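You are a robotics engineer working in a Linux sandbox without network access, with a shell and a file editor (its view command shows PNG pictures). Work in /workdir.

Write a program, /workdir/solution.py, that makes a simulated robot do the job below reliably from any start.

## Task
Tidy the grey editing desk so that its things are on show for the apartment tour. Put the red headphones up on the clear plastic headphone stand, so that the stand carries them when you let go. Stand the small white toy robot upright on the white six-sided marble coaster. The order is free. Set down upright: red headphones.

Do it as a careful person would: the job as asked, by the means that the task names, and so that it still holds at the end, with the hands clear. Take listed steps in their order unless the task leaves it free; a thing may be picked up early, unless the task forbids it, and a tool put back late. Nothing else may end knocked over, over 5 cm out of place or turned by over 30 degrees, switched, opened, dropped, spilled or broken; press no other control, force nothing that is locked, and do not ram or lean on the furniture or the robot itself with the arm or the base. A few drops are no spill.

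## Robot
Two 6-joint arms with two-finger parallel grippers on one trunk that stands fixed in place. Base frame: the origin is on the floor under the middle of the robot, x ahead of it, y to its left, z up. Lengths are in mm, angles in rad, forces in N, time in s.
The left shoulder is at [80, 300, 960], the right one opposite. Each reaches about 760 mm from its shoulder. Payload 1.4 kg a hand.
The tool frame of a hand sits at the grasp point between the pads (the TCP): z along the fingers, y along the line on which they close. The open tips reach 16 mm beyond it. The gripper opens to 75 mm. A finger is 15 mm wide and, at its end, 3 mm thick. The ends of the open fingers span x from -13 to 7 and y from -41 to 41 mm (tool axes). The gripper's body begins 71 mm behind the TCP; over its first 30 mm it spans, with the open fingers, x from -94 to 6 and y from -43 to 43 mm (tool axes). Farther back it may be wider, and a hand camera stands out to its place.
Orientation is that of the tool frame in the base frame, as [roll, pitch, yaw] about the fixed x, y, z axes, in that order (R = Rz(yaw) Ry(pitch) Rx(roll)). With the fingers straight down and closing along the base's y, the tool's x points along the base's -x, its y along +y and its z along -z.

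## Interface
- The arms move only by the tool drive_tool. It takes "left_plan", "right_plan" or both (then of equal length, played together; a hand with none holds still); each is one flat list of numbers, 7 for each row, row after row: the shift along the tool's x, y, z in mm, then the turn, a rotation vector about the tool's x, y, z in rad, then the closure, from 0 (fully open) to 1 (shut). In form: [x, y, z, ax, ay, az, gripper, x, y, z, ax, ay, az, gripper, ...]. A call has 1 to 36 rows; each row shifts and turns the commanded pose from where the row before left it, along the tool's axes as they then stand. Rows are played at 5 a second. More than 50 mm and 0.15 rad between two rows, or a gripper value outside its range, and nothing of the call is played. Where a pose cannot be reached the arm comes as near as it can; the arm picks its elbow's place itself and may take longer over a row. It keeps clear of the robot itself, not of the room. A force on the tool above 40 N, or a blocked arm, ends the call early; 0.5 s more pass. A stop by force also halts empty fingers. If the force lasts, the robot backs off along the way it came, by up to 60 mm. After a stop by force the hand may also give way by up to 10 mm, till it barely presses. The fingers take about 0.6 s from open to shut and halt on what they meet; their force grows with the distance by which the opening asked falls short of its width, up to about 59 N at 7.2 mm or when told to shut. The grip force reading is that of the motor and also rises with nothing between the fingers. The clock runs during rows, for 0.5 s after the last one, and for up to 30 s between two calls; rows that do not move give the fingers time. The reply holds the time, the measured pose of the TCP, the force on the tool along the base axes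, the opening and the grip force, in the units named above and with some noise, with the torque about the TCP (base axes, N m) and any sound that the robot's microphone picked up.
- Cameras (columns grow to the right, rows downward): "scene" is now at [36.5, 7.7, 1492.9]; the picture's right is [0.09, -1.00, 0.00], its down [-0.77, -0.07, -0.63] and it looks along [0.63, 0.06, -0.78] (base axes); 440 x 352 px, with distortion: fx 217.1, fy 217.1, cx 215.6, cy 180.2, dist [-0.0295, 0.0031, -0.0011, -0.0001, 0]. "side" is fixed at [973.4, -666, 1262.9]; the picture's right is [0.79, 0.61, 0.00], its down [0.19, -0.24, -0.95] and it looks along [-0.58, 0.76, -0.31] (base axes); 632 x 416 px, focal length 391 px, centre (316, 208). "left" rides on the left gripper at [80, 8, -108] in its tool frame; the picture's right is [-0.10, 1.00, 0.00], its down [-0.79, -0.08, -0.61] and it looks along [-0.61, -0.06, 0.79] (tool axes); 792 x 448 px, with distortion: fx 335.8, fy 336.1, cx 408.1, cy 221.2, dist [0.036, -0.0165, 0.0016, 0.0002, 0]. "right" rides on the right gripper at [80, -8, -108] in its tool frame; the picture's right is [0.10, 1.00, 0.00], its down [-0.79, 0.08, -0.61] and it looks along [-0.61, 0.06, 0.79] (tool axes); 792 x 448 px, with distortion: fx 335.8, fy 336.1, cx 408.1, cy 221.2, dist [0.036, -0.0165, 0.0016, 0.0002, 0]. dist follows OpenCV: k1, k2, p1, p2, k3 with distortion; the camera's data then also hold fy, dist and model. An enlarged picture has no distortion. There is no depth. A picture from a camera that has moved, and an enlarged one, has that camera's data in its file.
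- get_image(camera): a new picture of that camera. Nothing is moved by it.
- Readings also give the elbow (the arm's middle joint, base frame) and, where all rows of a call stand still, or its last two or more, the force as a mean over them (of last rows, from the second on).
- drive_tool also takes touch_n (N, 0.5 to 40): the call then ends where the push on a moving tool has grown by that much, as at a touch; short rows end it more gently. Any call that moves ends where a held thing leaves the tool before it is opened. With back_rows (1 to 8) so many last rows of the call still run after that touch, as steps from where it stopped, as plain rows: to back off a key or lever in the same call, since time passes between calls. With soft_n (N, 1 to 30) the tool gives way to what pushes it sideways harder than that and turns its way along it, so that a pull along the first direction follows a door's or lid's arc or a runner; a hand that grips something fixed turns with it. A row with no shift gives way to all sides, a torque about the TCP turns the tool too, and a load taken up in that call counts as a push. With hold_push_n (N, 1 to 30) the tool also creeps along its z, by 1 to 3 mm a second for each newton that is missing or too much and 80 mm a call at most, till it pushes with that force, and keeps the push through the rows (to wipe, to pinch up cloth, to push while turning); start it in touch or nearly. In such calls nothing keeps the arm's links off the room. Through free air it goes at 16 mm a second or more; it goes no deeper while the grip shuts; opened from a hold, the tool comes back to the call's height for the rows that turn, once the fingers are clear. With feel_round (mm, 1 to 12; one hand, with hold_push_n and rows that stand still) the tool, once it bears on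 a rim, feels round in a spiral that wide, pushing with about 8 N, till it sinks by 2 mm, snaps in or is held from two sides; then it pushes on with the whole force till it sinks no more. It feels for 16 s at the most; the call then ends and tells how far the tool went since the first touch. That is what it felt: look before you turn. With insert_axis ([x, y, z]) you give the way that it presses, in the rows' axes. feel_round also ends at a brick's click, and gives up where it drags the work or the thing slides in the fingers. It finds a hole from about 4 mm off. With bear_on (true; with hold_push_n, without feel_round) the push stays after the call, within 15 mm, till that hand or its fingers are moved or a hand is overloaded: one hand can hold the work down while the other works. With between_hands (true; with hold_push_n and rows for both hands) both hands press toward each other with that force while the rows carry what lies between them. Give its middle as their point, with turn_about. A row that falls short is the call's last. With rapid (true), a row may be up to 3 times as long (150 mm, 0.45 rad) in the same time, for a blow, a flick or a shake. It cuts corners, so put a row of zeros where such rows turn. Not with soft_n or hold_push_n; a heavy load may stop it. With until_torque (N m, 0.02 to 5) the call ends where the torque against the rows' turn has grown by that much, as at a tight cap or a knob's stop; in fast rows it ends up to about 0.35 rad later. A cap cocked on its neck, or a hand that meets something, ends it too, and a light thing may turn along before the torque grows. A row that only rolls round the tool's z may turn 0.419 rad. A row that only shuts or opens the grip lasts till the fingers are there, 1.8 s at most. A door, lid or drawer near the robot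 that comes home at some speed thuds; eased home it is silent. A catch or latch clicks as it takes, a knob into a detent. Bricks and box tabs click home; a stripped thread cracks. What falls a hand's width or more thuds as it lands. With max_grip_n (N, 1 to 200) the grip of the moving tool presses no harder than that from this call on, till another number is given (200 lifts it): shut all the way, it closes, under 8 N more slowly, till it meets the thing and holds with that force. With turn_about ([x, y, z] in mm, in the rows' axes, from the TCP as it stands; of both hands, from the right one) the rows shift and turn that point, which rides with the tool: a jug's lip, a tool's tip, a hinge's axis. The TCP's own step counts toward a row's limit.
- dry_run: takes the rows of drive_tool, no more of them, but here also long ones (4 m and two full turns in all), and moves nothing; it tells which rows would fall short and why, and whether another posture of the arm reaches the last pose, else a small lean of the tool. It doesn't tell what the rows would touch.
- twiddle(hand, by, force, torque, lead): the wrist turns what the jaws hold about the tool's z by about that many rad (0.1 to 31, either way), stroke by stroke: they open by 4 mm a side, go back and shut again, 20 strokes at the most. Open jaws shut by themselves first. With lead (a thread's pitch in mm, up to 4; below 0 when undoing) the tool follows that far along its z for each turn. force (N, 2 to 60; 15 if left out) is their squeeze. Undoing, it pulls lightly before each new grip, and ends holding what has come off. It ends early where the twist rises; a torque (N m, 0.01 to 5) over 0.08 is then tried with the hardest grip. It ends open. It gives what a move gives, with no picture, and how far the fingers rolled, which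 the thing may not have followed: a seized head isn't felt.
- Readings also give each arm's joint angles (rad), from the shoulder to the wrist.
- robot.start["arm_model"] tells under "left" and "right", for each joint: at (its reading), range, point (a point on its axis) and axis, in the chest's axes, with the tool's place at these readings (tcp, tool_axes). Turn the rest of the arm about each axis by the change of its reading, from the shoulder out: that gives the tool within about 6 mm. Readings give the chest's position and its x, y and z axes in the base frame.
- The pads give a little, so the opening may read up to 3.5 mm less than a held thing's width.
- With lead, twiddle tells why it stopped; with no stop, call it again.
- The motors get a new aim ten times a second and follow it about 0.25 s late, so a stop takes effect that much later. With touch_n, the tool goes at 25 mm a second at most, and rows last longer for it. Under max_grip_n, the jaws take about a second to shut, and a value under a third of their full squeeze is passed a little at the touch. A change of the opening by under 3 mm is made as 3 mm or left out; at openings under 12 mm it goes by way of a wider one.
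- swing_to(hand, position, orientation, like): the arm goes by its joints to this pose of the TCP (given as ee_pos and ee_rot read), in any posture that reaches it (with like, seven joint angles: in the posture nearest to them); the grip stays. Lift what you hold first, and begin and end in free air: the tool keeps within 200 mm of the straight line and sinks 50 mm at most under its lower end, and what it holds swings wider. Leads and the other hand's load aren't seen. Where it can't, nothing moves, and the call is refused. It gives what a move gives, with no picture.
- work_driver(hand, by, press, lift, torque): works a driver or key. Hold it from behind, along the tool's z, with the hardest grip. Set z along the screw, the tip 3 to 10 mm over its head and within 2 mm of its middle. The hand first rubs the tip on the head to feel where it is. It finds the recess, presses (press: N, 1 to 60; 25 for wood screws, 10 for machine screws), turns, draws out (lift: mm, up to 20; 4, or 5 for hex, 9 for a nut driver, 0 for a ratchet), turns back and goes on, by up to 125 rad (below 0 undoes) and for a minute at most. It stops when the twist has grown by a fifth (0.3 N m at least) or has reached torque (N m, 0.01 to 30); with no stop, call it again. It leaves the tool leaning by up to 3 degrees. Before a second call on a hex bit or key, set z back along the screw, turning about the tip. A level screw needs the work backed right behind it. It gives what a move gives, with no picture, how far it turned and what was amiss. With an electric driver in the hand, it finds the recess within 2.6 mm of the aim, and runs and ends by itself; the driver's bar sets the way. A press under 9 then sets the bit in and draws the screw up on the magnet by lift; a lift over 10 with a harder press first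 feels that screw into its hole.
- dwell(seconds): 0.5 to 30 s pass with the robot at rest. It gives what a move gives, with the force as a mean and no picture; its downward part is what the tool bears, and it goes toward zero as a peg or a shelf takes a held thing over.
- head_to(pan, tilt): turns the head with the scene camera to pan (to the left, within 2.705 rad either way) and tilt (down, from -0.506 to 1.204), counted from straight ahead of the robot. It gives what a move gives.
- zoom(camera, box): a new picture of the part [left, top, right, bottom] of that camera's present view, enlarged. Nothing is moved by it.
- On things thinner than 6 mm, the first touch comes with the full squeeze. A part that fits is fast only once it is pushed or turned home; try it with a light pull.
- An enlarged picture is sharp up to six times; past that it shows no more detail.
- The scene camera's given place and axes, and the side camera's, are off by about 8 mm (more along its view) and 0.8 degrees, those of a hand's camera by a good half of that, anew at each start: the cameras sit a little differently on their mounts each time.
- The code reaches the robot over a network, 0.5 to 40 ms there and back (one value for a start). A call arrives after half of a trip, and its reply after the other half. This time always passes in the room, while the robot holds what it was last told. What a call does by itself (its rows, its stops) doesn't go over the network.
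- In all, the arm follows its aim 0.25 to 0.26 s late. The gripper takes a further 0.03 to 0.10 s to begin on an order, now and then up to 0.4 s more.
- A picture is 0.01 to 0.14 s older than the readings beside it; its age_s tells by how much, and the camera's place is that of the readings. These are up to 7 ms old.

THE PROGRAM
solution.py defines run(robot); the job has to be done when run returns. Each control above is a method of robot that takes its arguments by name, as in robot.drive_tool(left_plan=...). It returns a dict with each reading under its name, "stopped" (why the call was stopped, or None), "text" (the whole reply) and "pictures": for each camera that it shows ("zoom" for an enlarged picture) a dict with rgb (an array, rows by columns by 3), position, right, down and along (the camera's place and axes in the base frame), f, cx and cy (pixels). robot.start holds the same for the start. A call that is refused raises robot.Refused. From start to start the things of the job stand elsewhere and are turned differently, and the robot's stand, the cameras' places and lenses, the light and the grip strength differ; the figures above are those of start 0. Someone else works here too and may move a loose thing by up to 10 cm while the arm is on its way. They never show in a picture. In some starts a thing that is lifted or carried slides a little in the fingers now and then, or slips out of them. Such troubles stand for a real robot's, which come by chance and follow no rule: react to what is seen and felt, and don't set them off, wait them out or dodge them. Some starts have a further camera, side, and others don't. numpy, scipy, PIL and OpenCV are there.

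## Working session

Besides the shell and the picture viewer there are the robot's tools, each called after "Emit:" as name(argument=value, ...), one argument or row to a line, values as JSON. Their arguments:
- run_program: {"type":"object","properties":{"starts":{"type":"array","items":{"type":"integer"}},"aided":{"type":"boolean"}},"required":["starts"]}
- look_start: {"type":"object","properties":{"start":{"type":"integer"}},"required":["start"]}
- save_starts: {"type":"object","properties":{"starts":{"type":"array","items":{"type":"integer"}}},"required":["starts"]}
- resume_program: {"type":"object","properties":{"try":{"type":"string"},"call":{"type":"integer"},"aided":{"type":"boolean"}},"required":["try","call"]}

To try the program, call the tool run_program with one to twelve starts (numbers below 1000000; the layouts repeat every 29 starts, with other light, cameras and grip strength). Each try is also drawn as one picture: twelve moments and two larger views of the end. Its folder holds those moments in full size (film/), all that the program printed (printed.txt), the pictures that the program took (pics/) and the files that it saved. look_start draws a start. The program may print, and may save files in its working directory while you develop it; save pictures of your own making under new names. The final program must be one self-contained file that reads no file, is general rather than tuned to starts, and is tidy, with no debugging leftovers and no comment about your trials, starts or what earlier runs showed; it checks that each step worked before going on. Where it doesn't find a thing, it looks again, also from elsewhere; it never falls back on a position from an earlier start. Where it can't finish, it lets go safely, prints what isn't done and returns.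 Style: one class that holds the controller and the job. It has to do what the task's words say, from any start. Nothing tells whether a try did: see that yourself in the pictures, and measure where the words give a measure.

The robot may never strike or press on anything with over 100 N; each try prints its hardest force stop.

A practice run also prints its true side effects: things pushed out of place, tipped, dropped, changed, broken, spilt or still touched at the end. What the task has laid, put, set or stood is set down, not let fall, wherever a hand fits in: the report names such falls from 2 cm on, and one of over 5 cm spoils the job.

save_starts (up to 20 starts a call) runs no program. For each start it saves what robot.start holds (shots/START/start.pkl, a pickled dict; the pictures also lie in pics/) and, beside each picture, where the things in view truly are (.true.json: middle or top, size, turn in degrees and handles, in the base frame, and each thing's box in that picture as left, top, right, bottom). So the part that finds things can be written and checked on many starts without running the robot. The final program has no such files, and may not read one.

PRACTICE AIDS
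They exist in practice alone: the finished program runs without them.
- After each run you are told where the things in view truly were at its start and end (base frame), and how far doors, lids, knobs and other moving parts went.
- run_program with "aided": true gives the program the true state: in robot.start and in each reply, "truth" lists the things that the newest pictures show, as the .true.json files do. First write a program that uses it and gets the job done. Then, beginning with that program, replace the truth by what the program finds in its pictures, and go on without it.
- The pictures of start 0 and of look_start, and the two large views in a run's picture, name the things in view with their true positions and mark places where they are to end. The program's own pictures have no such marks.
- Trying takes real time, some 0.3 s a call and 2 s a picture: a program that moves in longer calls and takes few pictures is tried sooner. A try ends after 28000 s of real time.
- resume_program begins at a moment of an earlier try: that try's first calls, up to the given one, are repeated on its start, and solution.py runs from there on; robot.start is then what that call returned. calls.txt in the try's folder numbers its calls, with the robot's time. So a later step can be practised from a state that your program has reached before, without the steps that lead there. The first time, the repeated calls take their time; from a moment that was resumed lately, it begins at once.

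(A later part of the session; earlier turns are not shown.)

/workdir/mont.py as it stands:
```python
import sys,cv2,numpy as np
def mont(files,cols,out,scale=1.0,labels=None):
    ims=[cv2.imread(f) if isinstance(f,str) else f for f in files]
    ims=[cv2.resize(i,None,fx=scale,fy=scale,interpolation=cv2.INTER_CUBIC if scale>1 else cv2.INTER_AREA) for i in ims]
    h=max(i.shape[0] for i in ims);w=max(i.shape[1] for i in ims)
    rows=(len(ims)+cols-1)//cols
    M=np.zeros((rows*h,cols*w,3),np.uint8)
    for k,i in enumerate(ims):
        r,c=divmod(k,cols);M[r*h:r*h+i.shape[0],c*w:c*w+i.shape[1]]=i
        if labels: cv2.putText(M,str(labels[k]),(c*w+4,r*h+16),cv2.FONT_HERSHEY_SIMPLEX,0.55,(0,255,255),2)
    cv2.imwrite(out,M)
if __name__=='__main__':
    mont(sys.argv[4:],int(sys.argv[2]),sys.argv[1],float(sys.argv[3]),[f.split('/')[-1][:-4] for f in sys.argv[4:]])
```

View /workdir/v/a.png

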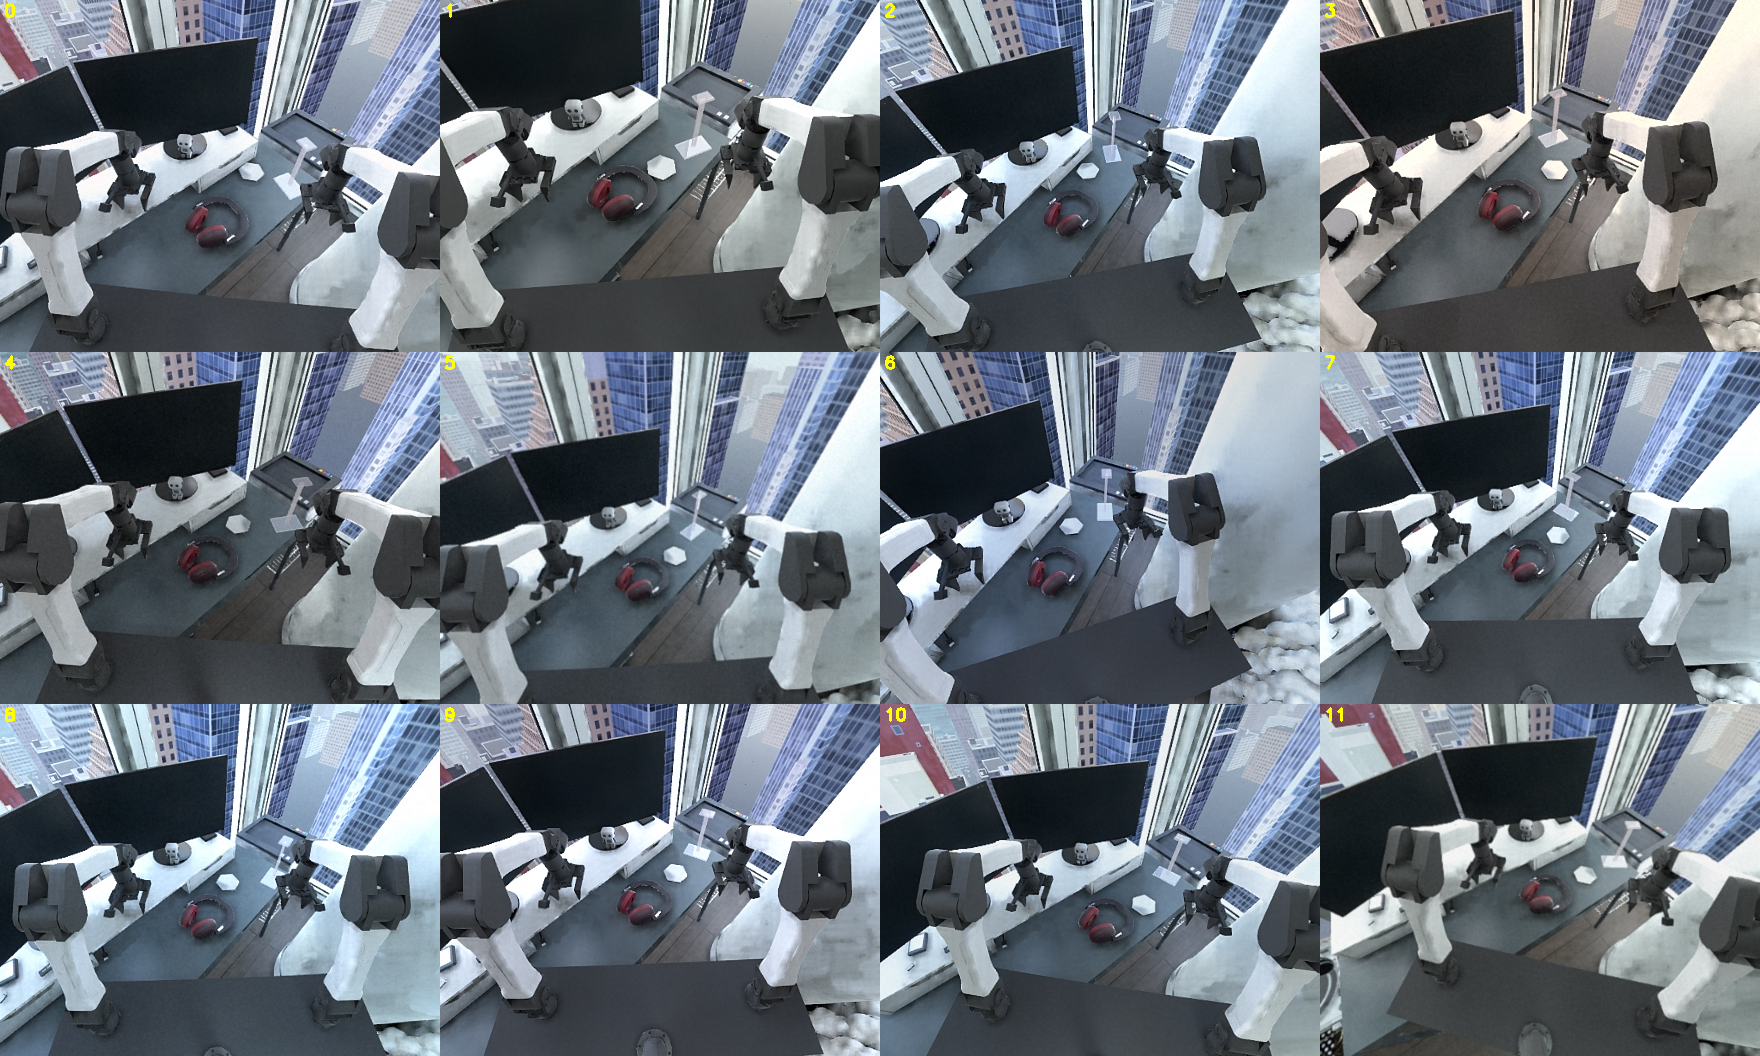

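View /workdir/v/c.png

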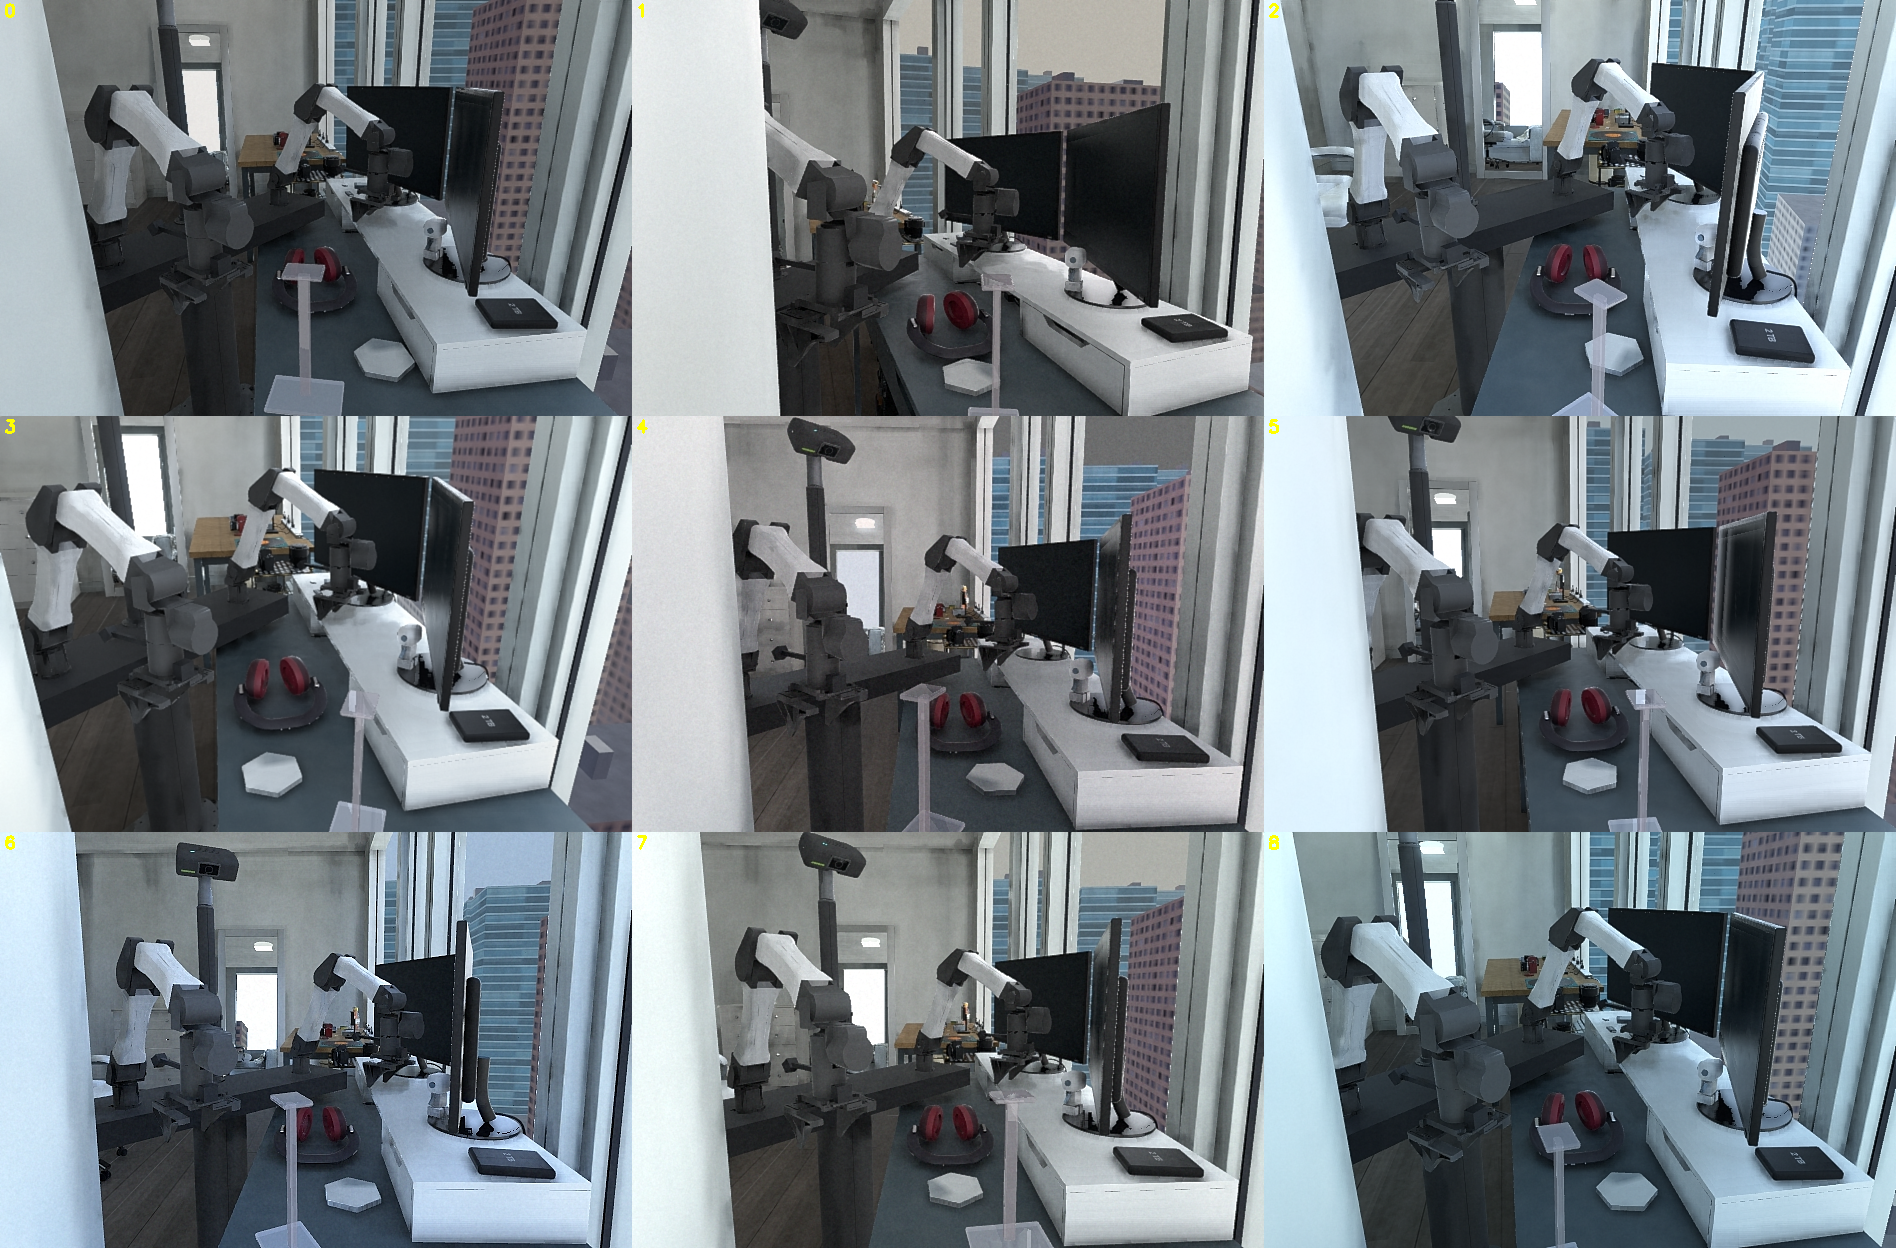

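```bash
cd /workdir; cat > solution.py <<'E'
import numpy as np, pickle, time
def run(robot):
    s=robot.start
    print([k for k in s], dir(robot))
    T={t['name']:t for t in s['truth']} if isinstance(s['truth'],list) else s['truth']
    print(s['truth'])
    out=[]
    def proj(p,X):
        d=np.array(X,float)-p['position']
        z=d@p['along']
        return p['cx']+p['f']*(d@p['right'])/z, p['cy']+p['f']*(d@p['down'])/z, z
    for cam in ['scene','side']:
        p=s['pictures'][cam]
        for n,X,r in [('hp',[425,28,794],150),('st',[634,-265,880],170),('sttop',[634,-265,990],70),('toy',[674,172,917],90),('co',[695,-104,765],110)]:
            u,v,z=proj(p,X); h=r*p['f']/z
            H,W=p['rgb'].shape[:2]
            box=[max(0,u-h),max(0,v-h),min(W,u+h),min(H,v+h)]
            try:
                r=robot.zoom(camera=cam,box=[int(b) for b in box])
            except robot.Refused as e:
                print('refused',e);continue
            q=r['pictures']['zoom']
            print(cam,n,box,{a:(b if a!='rgb' else b.shape) for a,b in q.items()},r.get('time_s'))
    print(r['text'])
E
```

```text
(no output)
```

Emit:
run_program(
  starts=[0],
  aided=true,
)

```text
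start 0: the program ran to its end; ended at 0 s after 10 calls; force stops 0; side effects: none; picture: runs/003_start0/film.png
truly, at the start (base frame, mm): red headphones middle [425.0, 28.0, 794.0], turned 45.0 degrees; headphone stand middle [634.0, -265.0, 880.0], turned -151.0 degrees; toy robot middle [674.0, 172.0, 917.0], turned -93.0 degrees; marble coaster middle [695.0, -104.0, 765.0], turned 142.0 degrees; wide video plug middle [273.0, 416.0, 764.0], turned -148.0 degrees; left monitor middle [356.0, 580.0, 935.0], turned -26.0 degrees; memory stick middle [208.0, 530.0, 864.0], turned -41.0 degrees; left monitor screen middle [347.0, 563.0, 1080.0], turned to -0.0 degrees (shut -2.0, open 18.0); right desk drawer middle [560.0, -45.0, 683.0], slid to 0.0 (shut 0.0, open 180.0); right monitor middle [744.0, 192.0, 935.0], turned -66.0 degrees; right monitor screen middle [726.0, 186.0, 1080.0], turned to -0.0 degrees (shut -2.0, open 18.0); left white drawer middle [192.0, 637.0, 792.0], slid to 0.0 (shut 0.0, open 180.0); card reader middle [192.0, 656.0, 868.0], turned -57.0 degrees; plug adapter middle [122.0, 631.0, 863.0], turned -20.0 degrees; right white drawer middle [759.0, 70.0, 792.0], slid to 0.0 (shut 0.0, open 180.0)
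truly, at the end (base frame, mm): red headphones middle [425.0, 28.0, 794.0], turned 45.0 degrees; headphone stand middle [634.0, -265.0, 880.0], turned -151.0 degrees; toy robot middle [674.0, 172.0, 917.0], turned -93.0 degrees; marble coaster middle [695.0, -104.0, 765.0], turned 142.0 degrees; wide video plug middle [273.0, 416.0, 764.0], turned -148.0 degrees; left monitor middle [356.0, 580.0, 935.0], turned -26.0 degrees; memory stick middle [208.0, 530.0, 864.0], turned -41.0 degrees; left monitor screen middle [347.0, 563.0, 1080.0], turned to -0.0 degrees (shut -2.0, open 18.0); right desk drawer middle [560.0, -45.0, 683.0], slid to 0.0 (shut 0.0, open 180.0); right monitor middle [744.0, 192.0, 935.0], turned -66.0 degrees; right monitor screen middle [726.0, 186.0, 1080.0], turned to -0.0 degrees (shut -2.0, open 18.0); left white drawer middle [192.0, 637.0, 792.0], slid to 0.0 (shut 0.0, open 180.0); card reader middle [192.0, 656.0, 868.0], turned -57.0 degrees; plug adapter middle [122.0, 631.0, 863.0], turned -20.0 degrees; right white drawer middle [759.0, 70.0, 792.0], slid to 0.0 (shut 0.0, open 180.0)
truly, parts that move: left monitor screen turns from -2 (shut) to 18 (open) degrees: -0 at the start, -0 to -0 on the way, -0 at the end; right desk drawer slides from 0 (shut) to 180 (open) mm: 0 at the start, 0 to 0 on the way, 0 at the end; right monitor screen turns from -2 (shut) to 18 (open) degrees: -0 at the start, -0 to -0 on the way, -0 at the end; left white drawer slides from 0 (shut) to 180 (open) mm: 0 at the start, 0 to 0 on the way, 0 at the end; right white drawer slides from 0 (shut) to 180 (open) mm: 0 at the start, 0 to 0 on the way, 0 at the end; printer print button slides from 0 (shut) to 2 (open) mm: -0 at the start, -0 to -0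 on the way, -0 at the end; printer power button slides from 0 (shut) to 2 (open) mm: -0 at the start, -0 to -0 on the way, -0 at the end
3, -0.6312]), 'along': array([ 0.6285,  0.0588, -0.7756]), 'f': 1650.1, 'cx': 422.6, 'cy': 450.8, 'age_s': 0.026, 'rgb': (351, 440, 3)} None
scene co [np.float64(229.5796831458587), np.float64(146.47595273460223), np.float64(278.7246960522125), np.float64(195.620965640956)] {'position': array([  36.5,    7.7, 1492.9]), 'right': array([ 0.0932, -0.9956,  0.    ]), 'down': array([-0.7722, -0.0723, -0.6312]), 'along': array([ 0.6285,  0.0588, -0.7756]), 'f': 1549.4, 'cx': -51.4, 'cy': 244.3, 'age_s': 0.036, 'rgb': (351, 440, 3)} None
side hp [np.float64(251.08478031395285), np.float64(217.82011674194783), np.float64(369.9804049417762), np.float64(336.7157413697712)] {'position': array([ 973.4, -666. , 1262.9]), 'right': array([0.7942, 0.6077, 0.    ]), 'down': array([ 0.1865, -0.2438, -0.9517]), 'along': array([-0.5783,  0.7558, -0.3069]), 'f': 1365.6, 'cx': 337.0, 'cy': -31.5, 'age_s': 0.125, 'rgb': (416, 632, 3)} None
side st [np.float64(191.97827467088592), np.float64(229.11357255550644), np.float64(407.2676283834447), 416] {'position': array([ 973.4, -666. , 1262.9]), 'right': array([0.7942, 0.6077, 0.    ]), 'down': array([ 0.1865, -0.2438, -0.9517]), 'along': array([-0.5783,  0.7558, -0.3069]), 'f': 869.0, 'cx': 353.8, 'cy': -46.7, 'age_s': 0.068, 'rgb': (416, 632, 3)} None
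side sttop [np.float64(251.78434827293108), np.float64(227.19629977048862), np.float64(345.5652448930065), np.float64(320.977196390564)] {'position': array([ 973.4, -666. , 1262.9]), 'right': array([0.7942, 0.6077, 0.    ]), 'down': array([ 0.1865, -0.2438, -0.9517]), 'along': array([-0.5783,  0.7558, -0.3069]), 'f': 1747.4, 'cx': 396.5, 'cy': -85.0, 'age_s': 0.078, 'rgb': (416, 632, 3)} None
side toy [np.float64(393.6650978190534), np.float64(199.0340523125515), np.float64(470.70144211514975), np.float64(276.0703966086478)] {'position': array([ 973.4, -666. , 1262.9]), 'right': array([0.7942, 0.6077, 0.    ]), 'down': array([ 0.1865, -0.2438, -0.9517]), 'along': array([-0.5783,  0.7558, -0.3069]), 'f': 2110.5, 'cx': -308.0, 'cy': 48.6, 'age_s': 0.088, 'rgb': (416, 632, 3)} None
side co [np.float64(321.5118865921176), np.float64(300.505881635173), np.float64(437.86201979590584), 416] {'position': array([ 973.4, -666. , 1262.9]), 'right': array([0.7942, 0.6077, 0.    ]), 'down': array([ 0.1865, -0.2438, -0.9517]), 'along': array([-0.5783,  0.7558, -0.3069]), 'f': 1400.9, 'cx': 90.1, 'cy': -329.9, 'age_s': 0.098, 'rgb': (416, 632, 3)} None
3.59 times; it has an f, cx and cy of its own
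```

```bash
cd /workdir; ls -R runs | head -50; head -c 2500 runs/003_start0/printed.txt; cat runs/003_start0/calls.txt; python3 mont.py v/a.png 4 1 runs/003_start0/pics/*zoom*.png
```

```text
runs:
003_start0

runs/003_start0:
calls.txt
film
film.png
pics
printed.txt
solution.py

runs/003_start0/film:
00_0s.png
01_0s.png
02_0s.png
03_0s.png
04_0s.png
05_0s.png
06_0s.png
07_0s.png
08_0s.png
09_0s.png
10_0s.png
11_0s.png

runs/003_start0/pics:
000_left.json
000_left.png
000_right.json
000_right.png
000_scene.json
000_scene.png
000_side.json
000_side.png
001_zoom.json
001_zoom.png
002_zoom.json
002_zoom.png
003_zoom.json
003_zoom.png
004_zoom.json
004_zoom.png
005_zoom.json
005_zoom.png
006_zoom.json
006_zoom.png
007_zoom.json
007_zoom.png
008_zoom.json
008_zoom.png
['stopped', 'text', 'time_s', 'left_ee_pos', 'left_ee_rot', 'left_ft_force', 'left_moment', 'left_finger_gap', 'left_grasp_force', 'left_joint angles', 'left_elbow', 'right_ee_pos', 'right_ee_rot', 'right_ft_force', 'right_moment', 'right_finger_gap', 'right_grasp_force', 'right_joint angles', 'right_elbow', 'chest position', 'chest axes', 'head pan, tilt', 'truth', 'pictures', 'arm_model'] ['Refused', '__class__', '__delattr__', '__dict__', '__dir__', '__doc__', '__eq__', '__firstlineno__', '__format__', '__ge__', '__getattr__', '__getattribute__', '__getstate__', '__gt__', '__hash__', '__init__', '__init_subclass__', '__le__', '__lt__', '__module__', '__ne__', '__new__', '__reduce__', '__reduce_ex__', '__repr__', '__setattr__', '__sizeof__', '__static_attributes__', '__str__', '__subclasshook__', '__weakref__', '_answer', '_n', 'start']
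[{'name': 'red headphones', 'centre': [425.0, 28.0, 794.0], 'size': [198.0, 89.0, 218.0], 'yaw': 45.0, 'tilt': 101, 'foot_top_z': [730.0, 858.0]}, {'name': 'headphone stand', 'centre': [634.0, -265.0, 880.0], 'size': [124.0, 80.0, 240.0], 'yaw': -151.0, 'tilt': 0, 'foot_top_z': [760.0, 1000.0]}, {'name': 'toy robot', 'centre': [674.0, 172.0, 917.0], 'size': [66.0, 42.0, 96.0], 'yaw': -93.0, 'tilt': 0, 'foot_top_z': [869.0, 965.0]}, {'name': 'marble coaster', 'centre': [695.0, -104.0, 765.0], 'size': [115.0, 100.0, 11.0], 'yaw': 142.0, 'tilt': 0, 'foot_top_z': [760.0, 771.0]}, {'name': 'wide video plug', 'centre': [273.0, 416.0, 764.0], 'size': [31.0, 18.0, 8.0], 'yaw': -148.0, 'tilt': 0, 'foot_top_z': [760.0, 768.0]}, {'name': 'left monitor', 'centre': [356.0, 580.0, 935.0], 'size': [192.0, 192.0, 151.0], 'yaw': -26.0, 'tilt': 0, 'foot_top_z': [860.0, 1011.0]}, {'name': 'memory stick', 'centre': [208.0, 530.0, 864.0], 'size': [63.0, 22.0, 8.0], 'yaw': -41.0, 'tilt': 0, 'foot_top_z': [860.0, 868.0]}, {'name': 'left monitor screen', 'centre': [347.0, 563.0, 1080.0], 'handles': [[345.0, 556.0, 1248.0]], 'moves': 'turns', 'axis': [-0.9, 0.44, 0.0], 'pivot': [359.0, 584.0, 1020.0], 'now': -0.0, 'shut_open': [-2.0, 18.0]}, {'name': 'right desk drawer', 'centre': [560.0, -45.0, 683.0], 'handles': [[432.0, -172.0, 715.0]], 'moves': 'slides', 'axis': [-0.71, -0.71, 0.0], 'now': 0.0, 'shut_open': [0.0, 180.0]}, {'name': 'right monitor', 'centre': [744.0, 192.0, 935.0], 'size': [192.0, 192.0, 151.0], 'yaw': -66.0, 'tilt': 0, 'foot_top_z': [860.0, 1011.0]}, {'name': 'right monitor screen', 'centre': [726.0, 186.0, 1080.0], 'handles':1 0.0 s zoom
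2 0.0 s zoom
3 0.1 s zoom
4 0.1 s zoom
5 0.1 s zoom
6 0.1 s zoom
7 0.1 s zoom
8 0.1 s zoom
9 0.1 s zoom
10 0.1 s zoom
```

View /workdir/v/a.png

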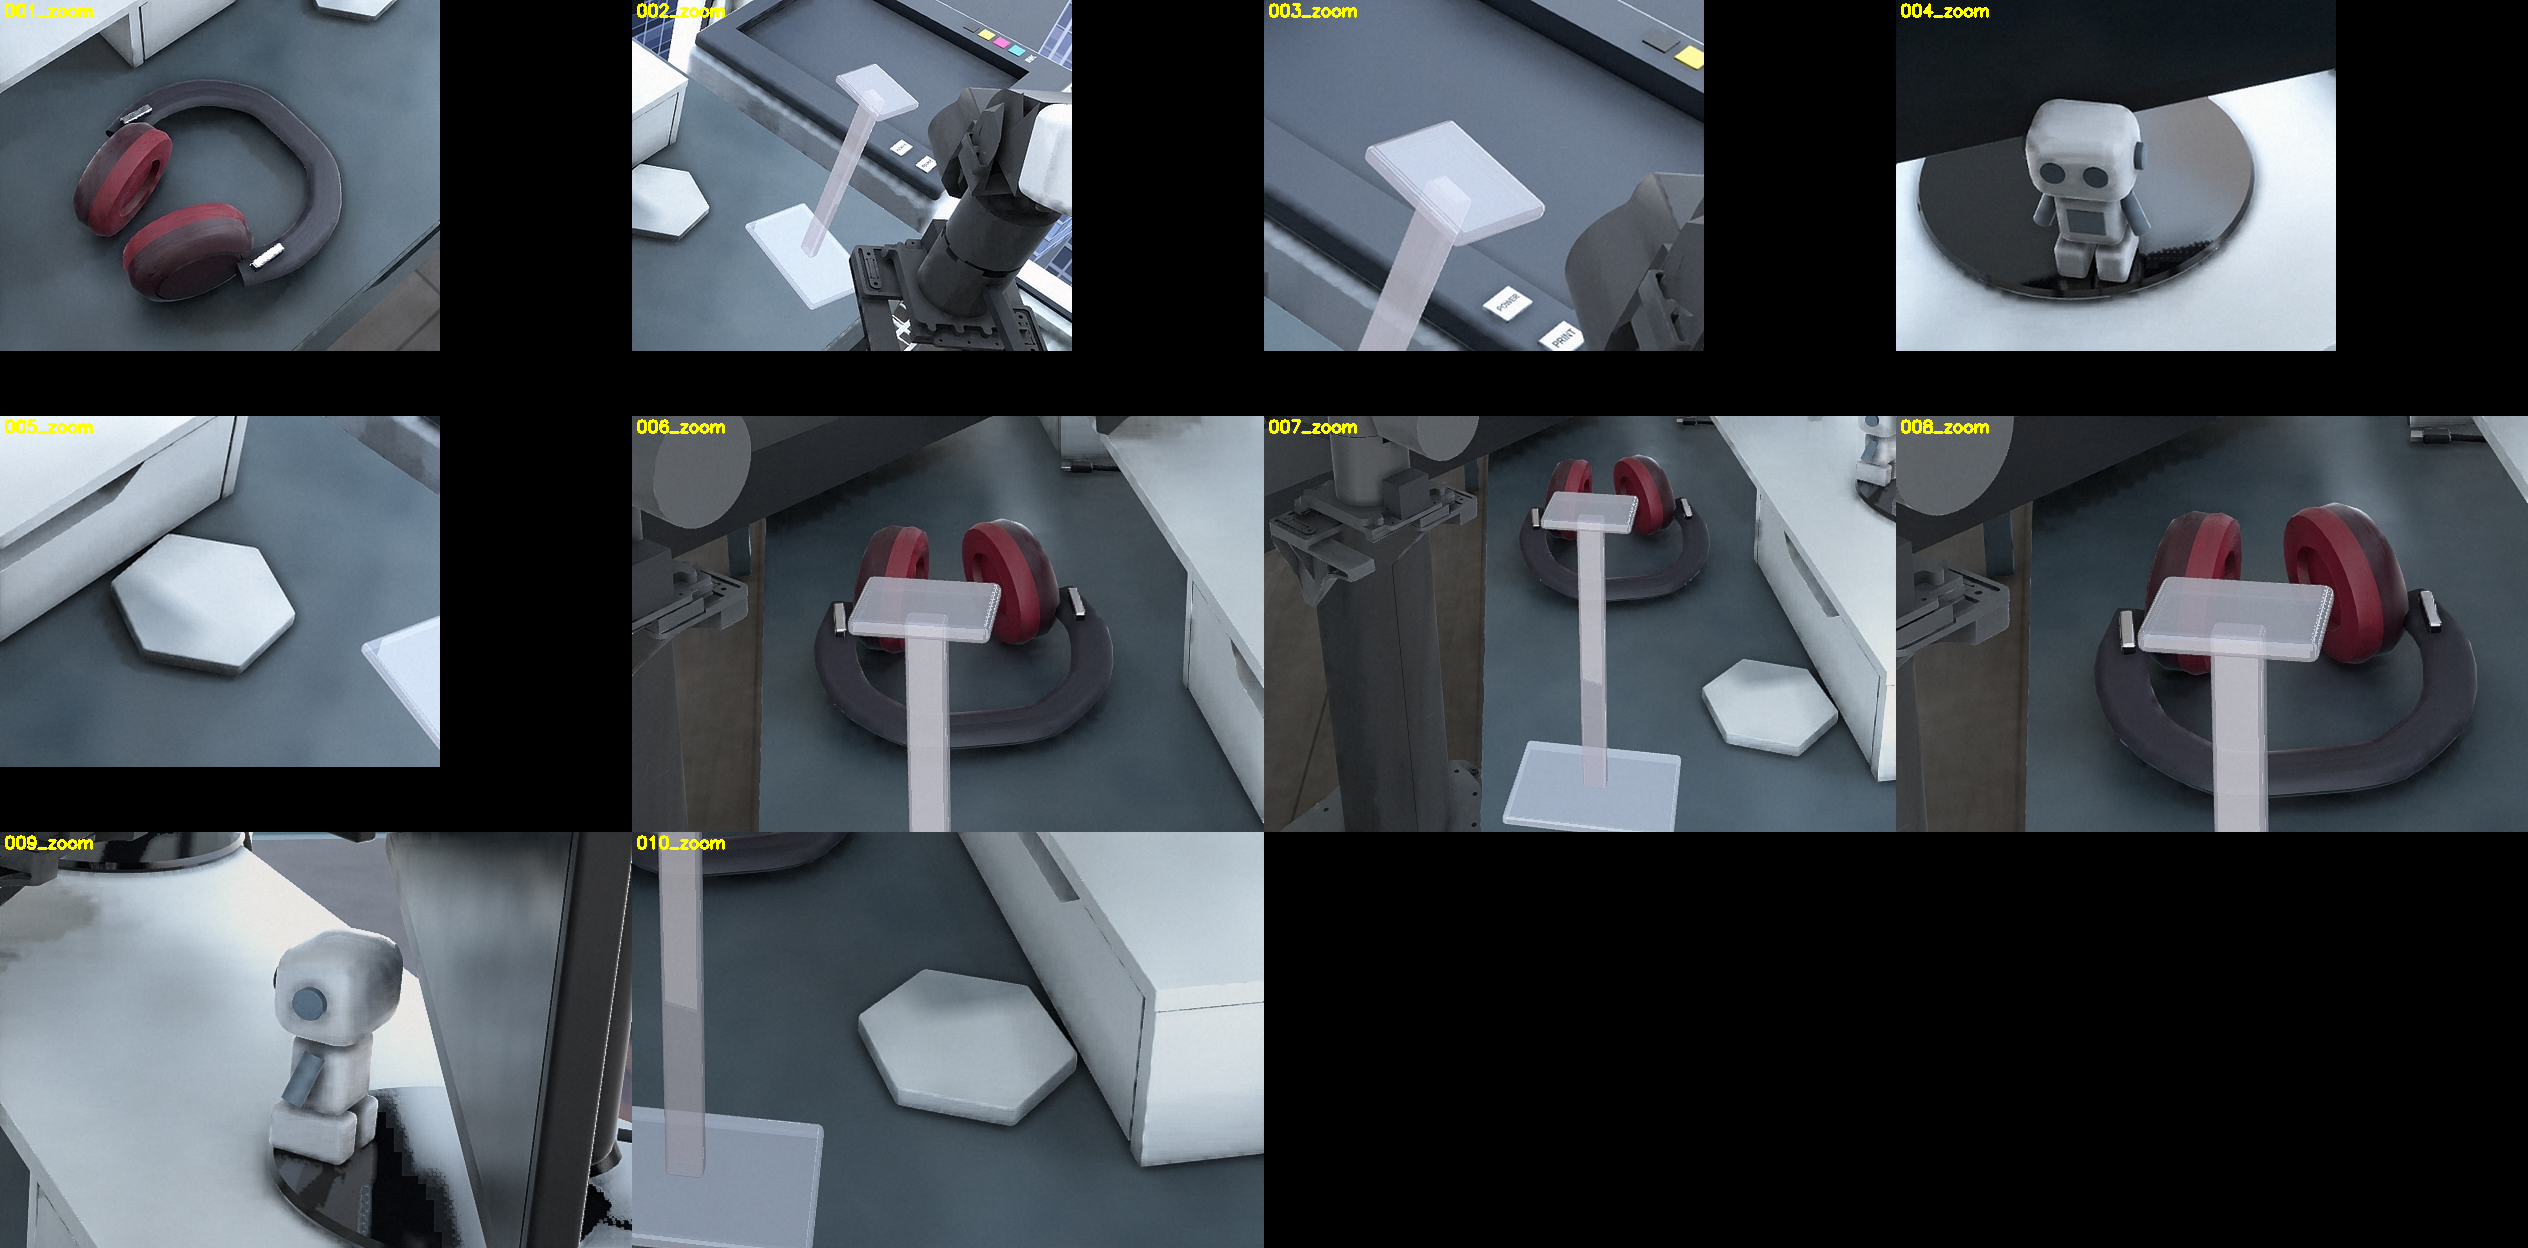

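```bash
cd /workdir; cat > util.py <<'E'
import json,cv2,numpy as np
from scipy.spatial.transform import Rotation as Rot
def load(f):
    f=f[:-4] if f.endswith('.png') else f
    p=json.load(open(f+'.json'))
    for k in ('position','right','down','along','dist'):
        if k in p:p[k]=np.array(p[k],float)
    p['rgb']=cv2.imread(f+'.png')[:,:,::-1].copy()
    return p
def proj(p,X):
    d=np.atleast_2d(X)-p['position'];z=d@p['along'];x=d@p['right']/z;y=d@p['down']/z
    if 'dist' in p:
        k1,k2,p1,p2,k3=p['dist'];r=x*x+y*y;s=1+k1*r+k2*r*r
        x,y=x*s+2*p1*x*y+p2*(r+2*x*x),y*s+p1*(r+2*y*y)+2*p2*x*y
    return np.c_[p['cx']+p['f']*x,p['cy']+p.get('fy',p['f'])*y]
def ray(p,uv):
    uv=np.atleast_2d(np.array(uv,float))
    K=np.array([[p['f'],0,p['cx']],[0,p.get('fy',p['f']),p['cy']],[0,0,1]])
    n=cv2.undistortPoints(uv[:,None,:],K,p.get('dist',np.zeros(5)))[:,0]
    d=n[:,:1]*p['right']+n[:,1:]*p['down']+p['along']
    return d/np.linalg.norm(d,axis=1)[:,None]
def onz(p,uv,z):
    d=ray(p,uv);return p['position']+d*((z-p['position'][2])/d[:,2:])
def grid(f,out,box=None,s=3,step=20,gamma=1.0):
    im=cv2.imread(f) if isinstance(f,str) else f
    if gamma!=1: im=(255*(im/255.)**gamma).astype(np.uint8)
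    if box is None: box=(0,0,im.shape[1],im.shape[0])
    x0,y0,x1,y1=box
    im=cv2.resize(im[y0:y1,x0:x1],None,fx=s,fy=s,interpolation=cv2.INTER_CUBIC)
    for x in range((x0//step+1)*step,x1,step):
        for y in range((y0//step+1)*step,y1,step):
            cv2.circle(im,(int((x-x0+.5)*s),int((y-y0+.5)*s)),1,(0,255,0),-1)
        cv2.putText(im,str(x),(int((x-x0)*s)-12,12),0,0.4,(0,255,255),1)
    for y in range((y0//step+1)*step,y1,step): cv2.putText(im,str(y),(0,int((y-y0)*s)+4),0,0.4,(0,255,255),1)
    if out: cv2.imwrite(out,im)
    return im
E
python3 -c "
from util import *
R='runs/003_start0/pics/'
p=load(R+'003_zoom')
print(onz(p,[[102,153],[187,121],[281,207],[198,241]],1000))
p=load(R+'002_zoom')
print(onz(p,[[114,229],[174,203],[181,308]],765))
p=load(R+'008_zoom')
X=onz(p,[[265,161],[438,171],[422,240],[241,229]],1000);print(X,np.linalg.norm(X-np.roll(X,1,0),axis=1))
print(onz(p,[[315,212],[368,214]],993))
p=load(R+'007_zoom')
X=onz(p,[[264,325],[417,339],[239,405]],765);print(X,np.linalg.norm(X-np.roll(X,1,0),axis=1))
p=load(R+'001_zoom')
print(onz(p,[[140,217],[150,224],[128,226],[126,240]],800))
"
python3 -c "
from util import *
R='runs/003_start0/pics/'
grid(R+'001_zoom.png','v/a.png',(50,60,370,320),4,gamma=0.7)
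grid(R+'008_zoom.png','v/b.png',(180,60,600,400),3,gamma=0.7)
"
```

```text
[[ 636.72782102 -216.28376125 1000.        ]
 [ 660.36456092 -254.07141816 1000.        ]
 [ 610.4479464  -282.11028365 1000.        ]
 [ 587.54180958 -246.07142142 1000.        ]]
[[ 655.53177933 -187.2194501   765.        ]
 [ 700.82959222 -258.38073163  765.        ]
 [ 554.92862188 -248.37260876  765.        ]]
[[ 608.5729132  -263.04881731 1000.        ]
 [ 659.96835354 -233.34881941 1000.        ]
 [ 684.35945368 -275.2015583  1000.        ]
 [ 634.83651286 -304.08532454 1000.        ]] [48.7213669  59.35976046 48.44148551 57.33056444]
[[ 637.27960536 -270.92164328  993.        ]
 [ 652.02219272 -261.40771249  993.        ]]
[[ 568.51127461 -255.446915    765.        ]
 [ 674.5373364  -193.714055    765.        ]
 [ 609.23812957 -325.1206458   765.        ]] [ 80.70381328 122.68851528 146.73676607]
[[376.29840235  92.16328912 800.        ]
 [370.82468475  83.09506292 800.        ]
 [367.36446453 100.89141524 800.        ]
 [354.96966306 100.72076533 800.        ]]
```

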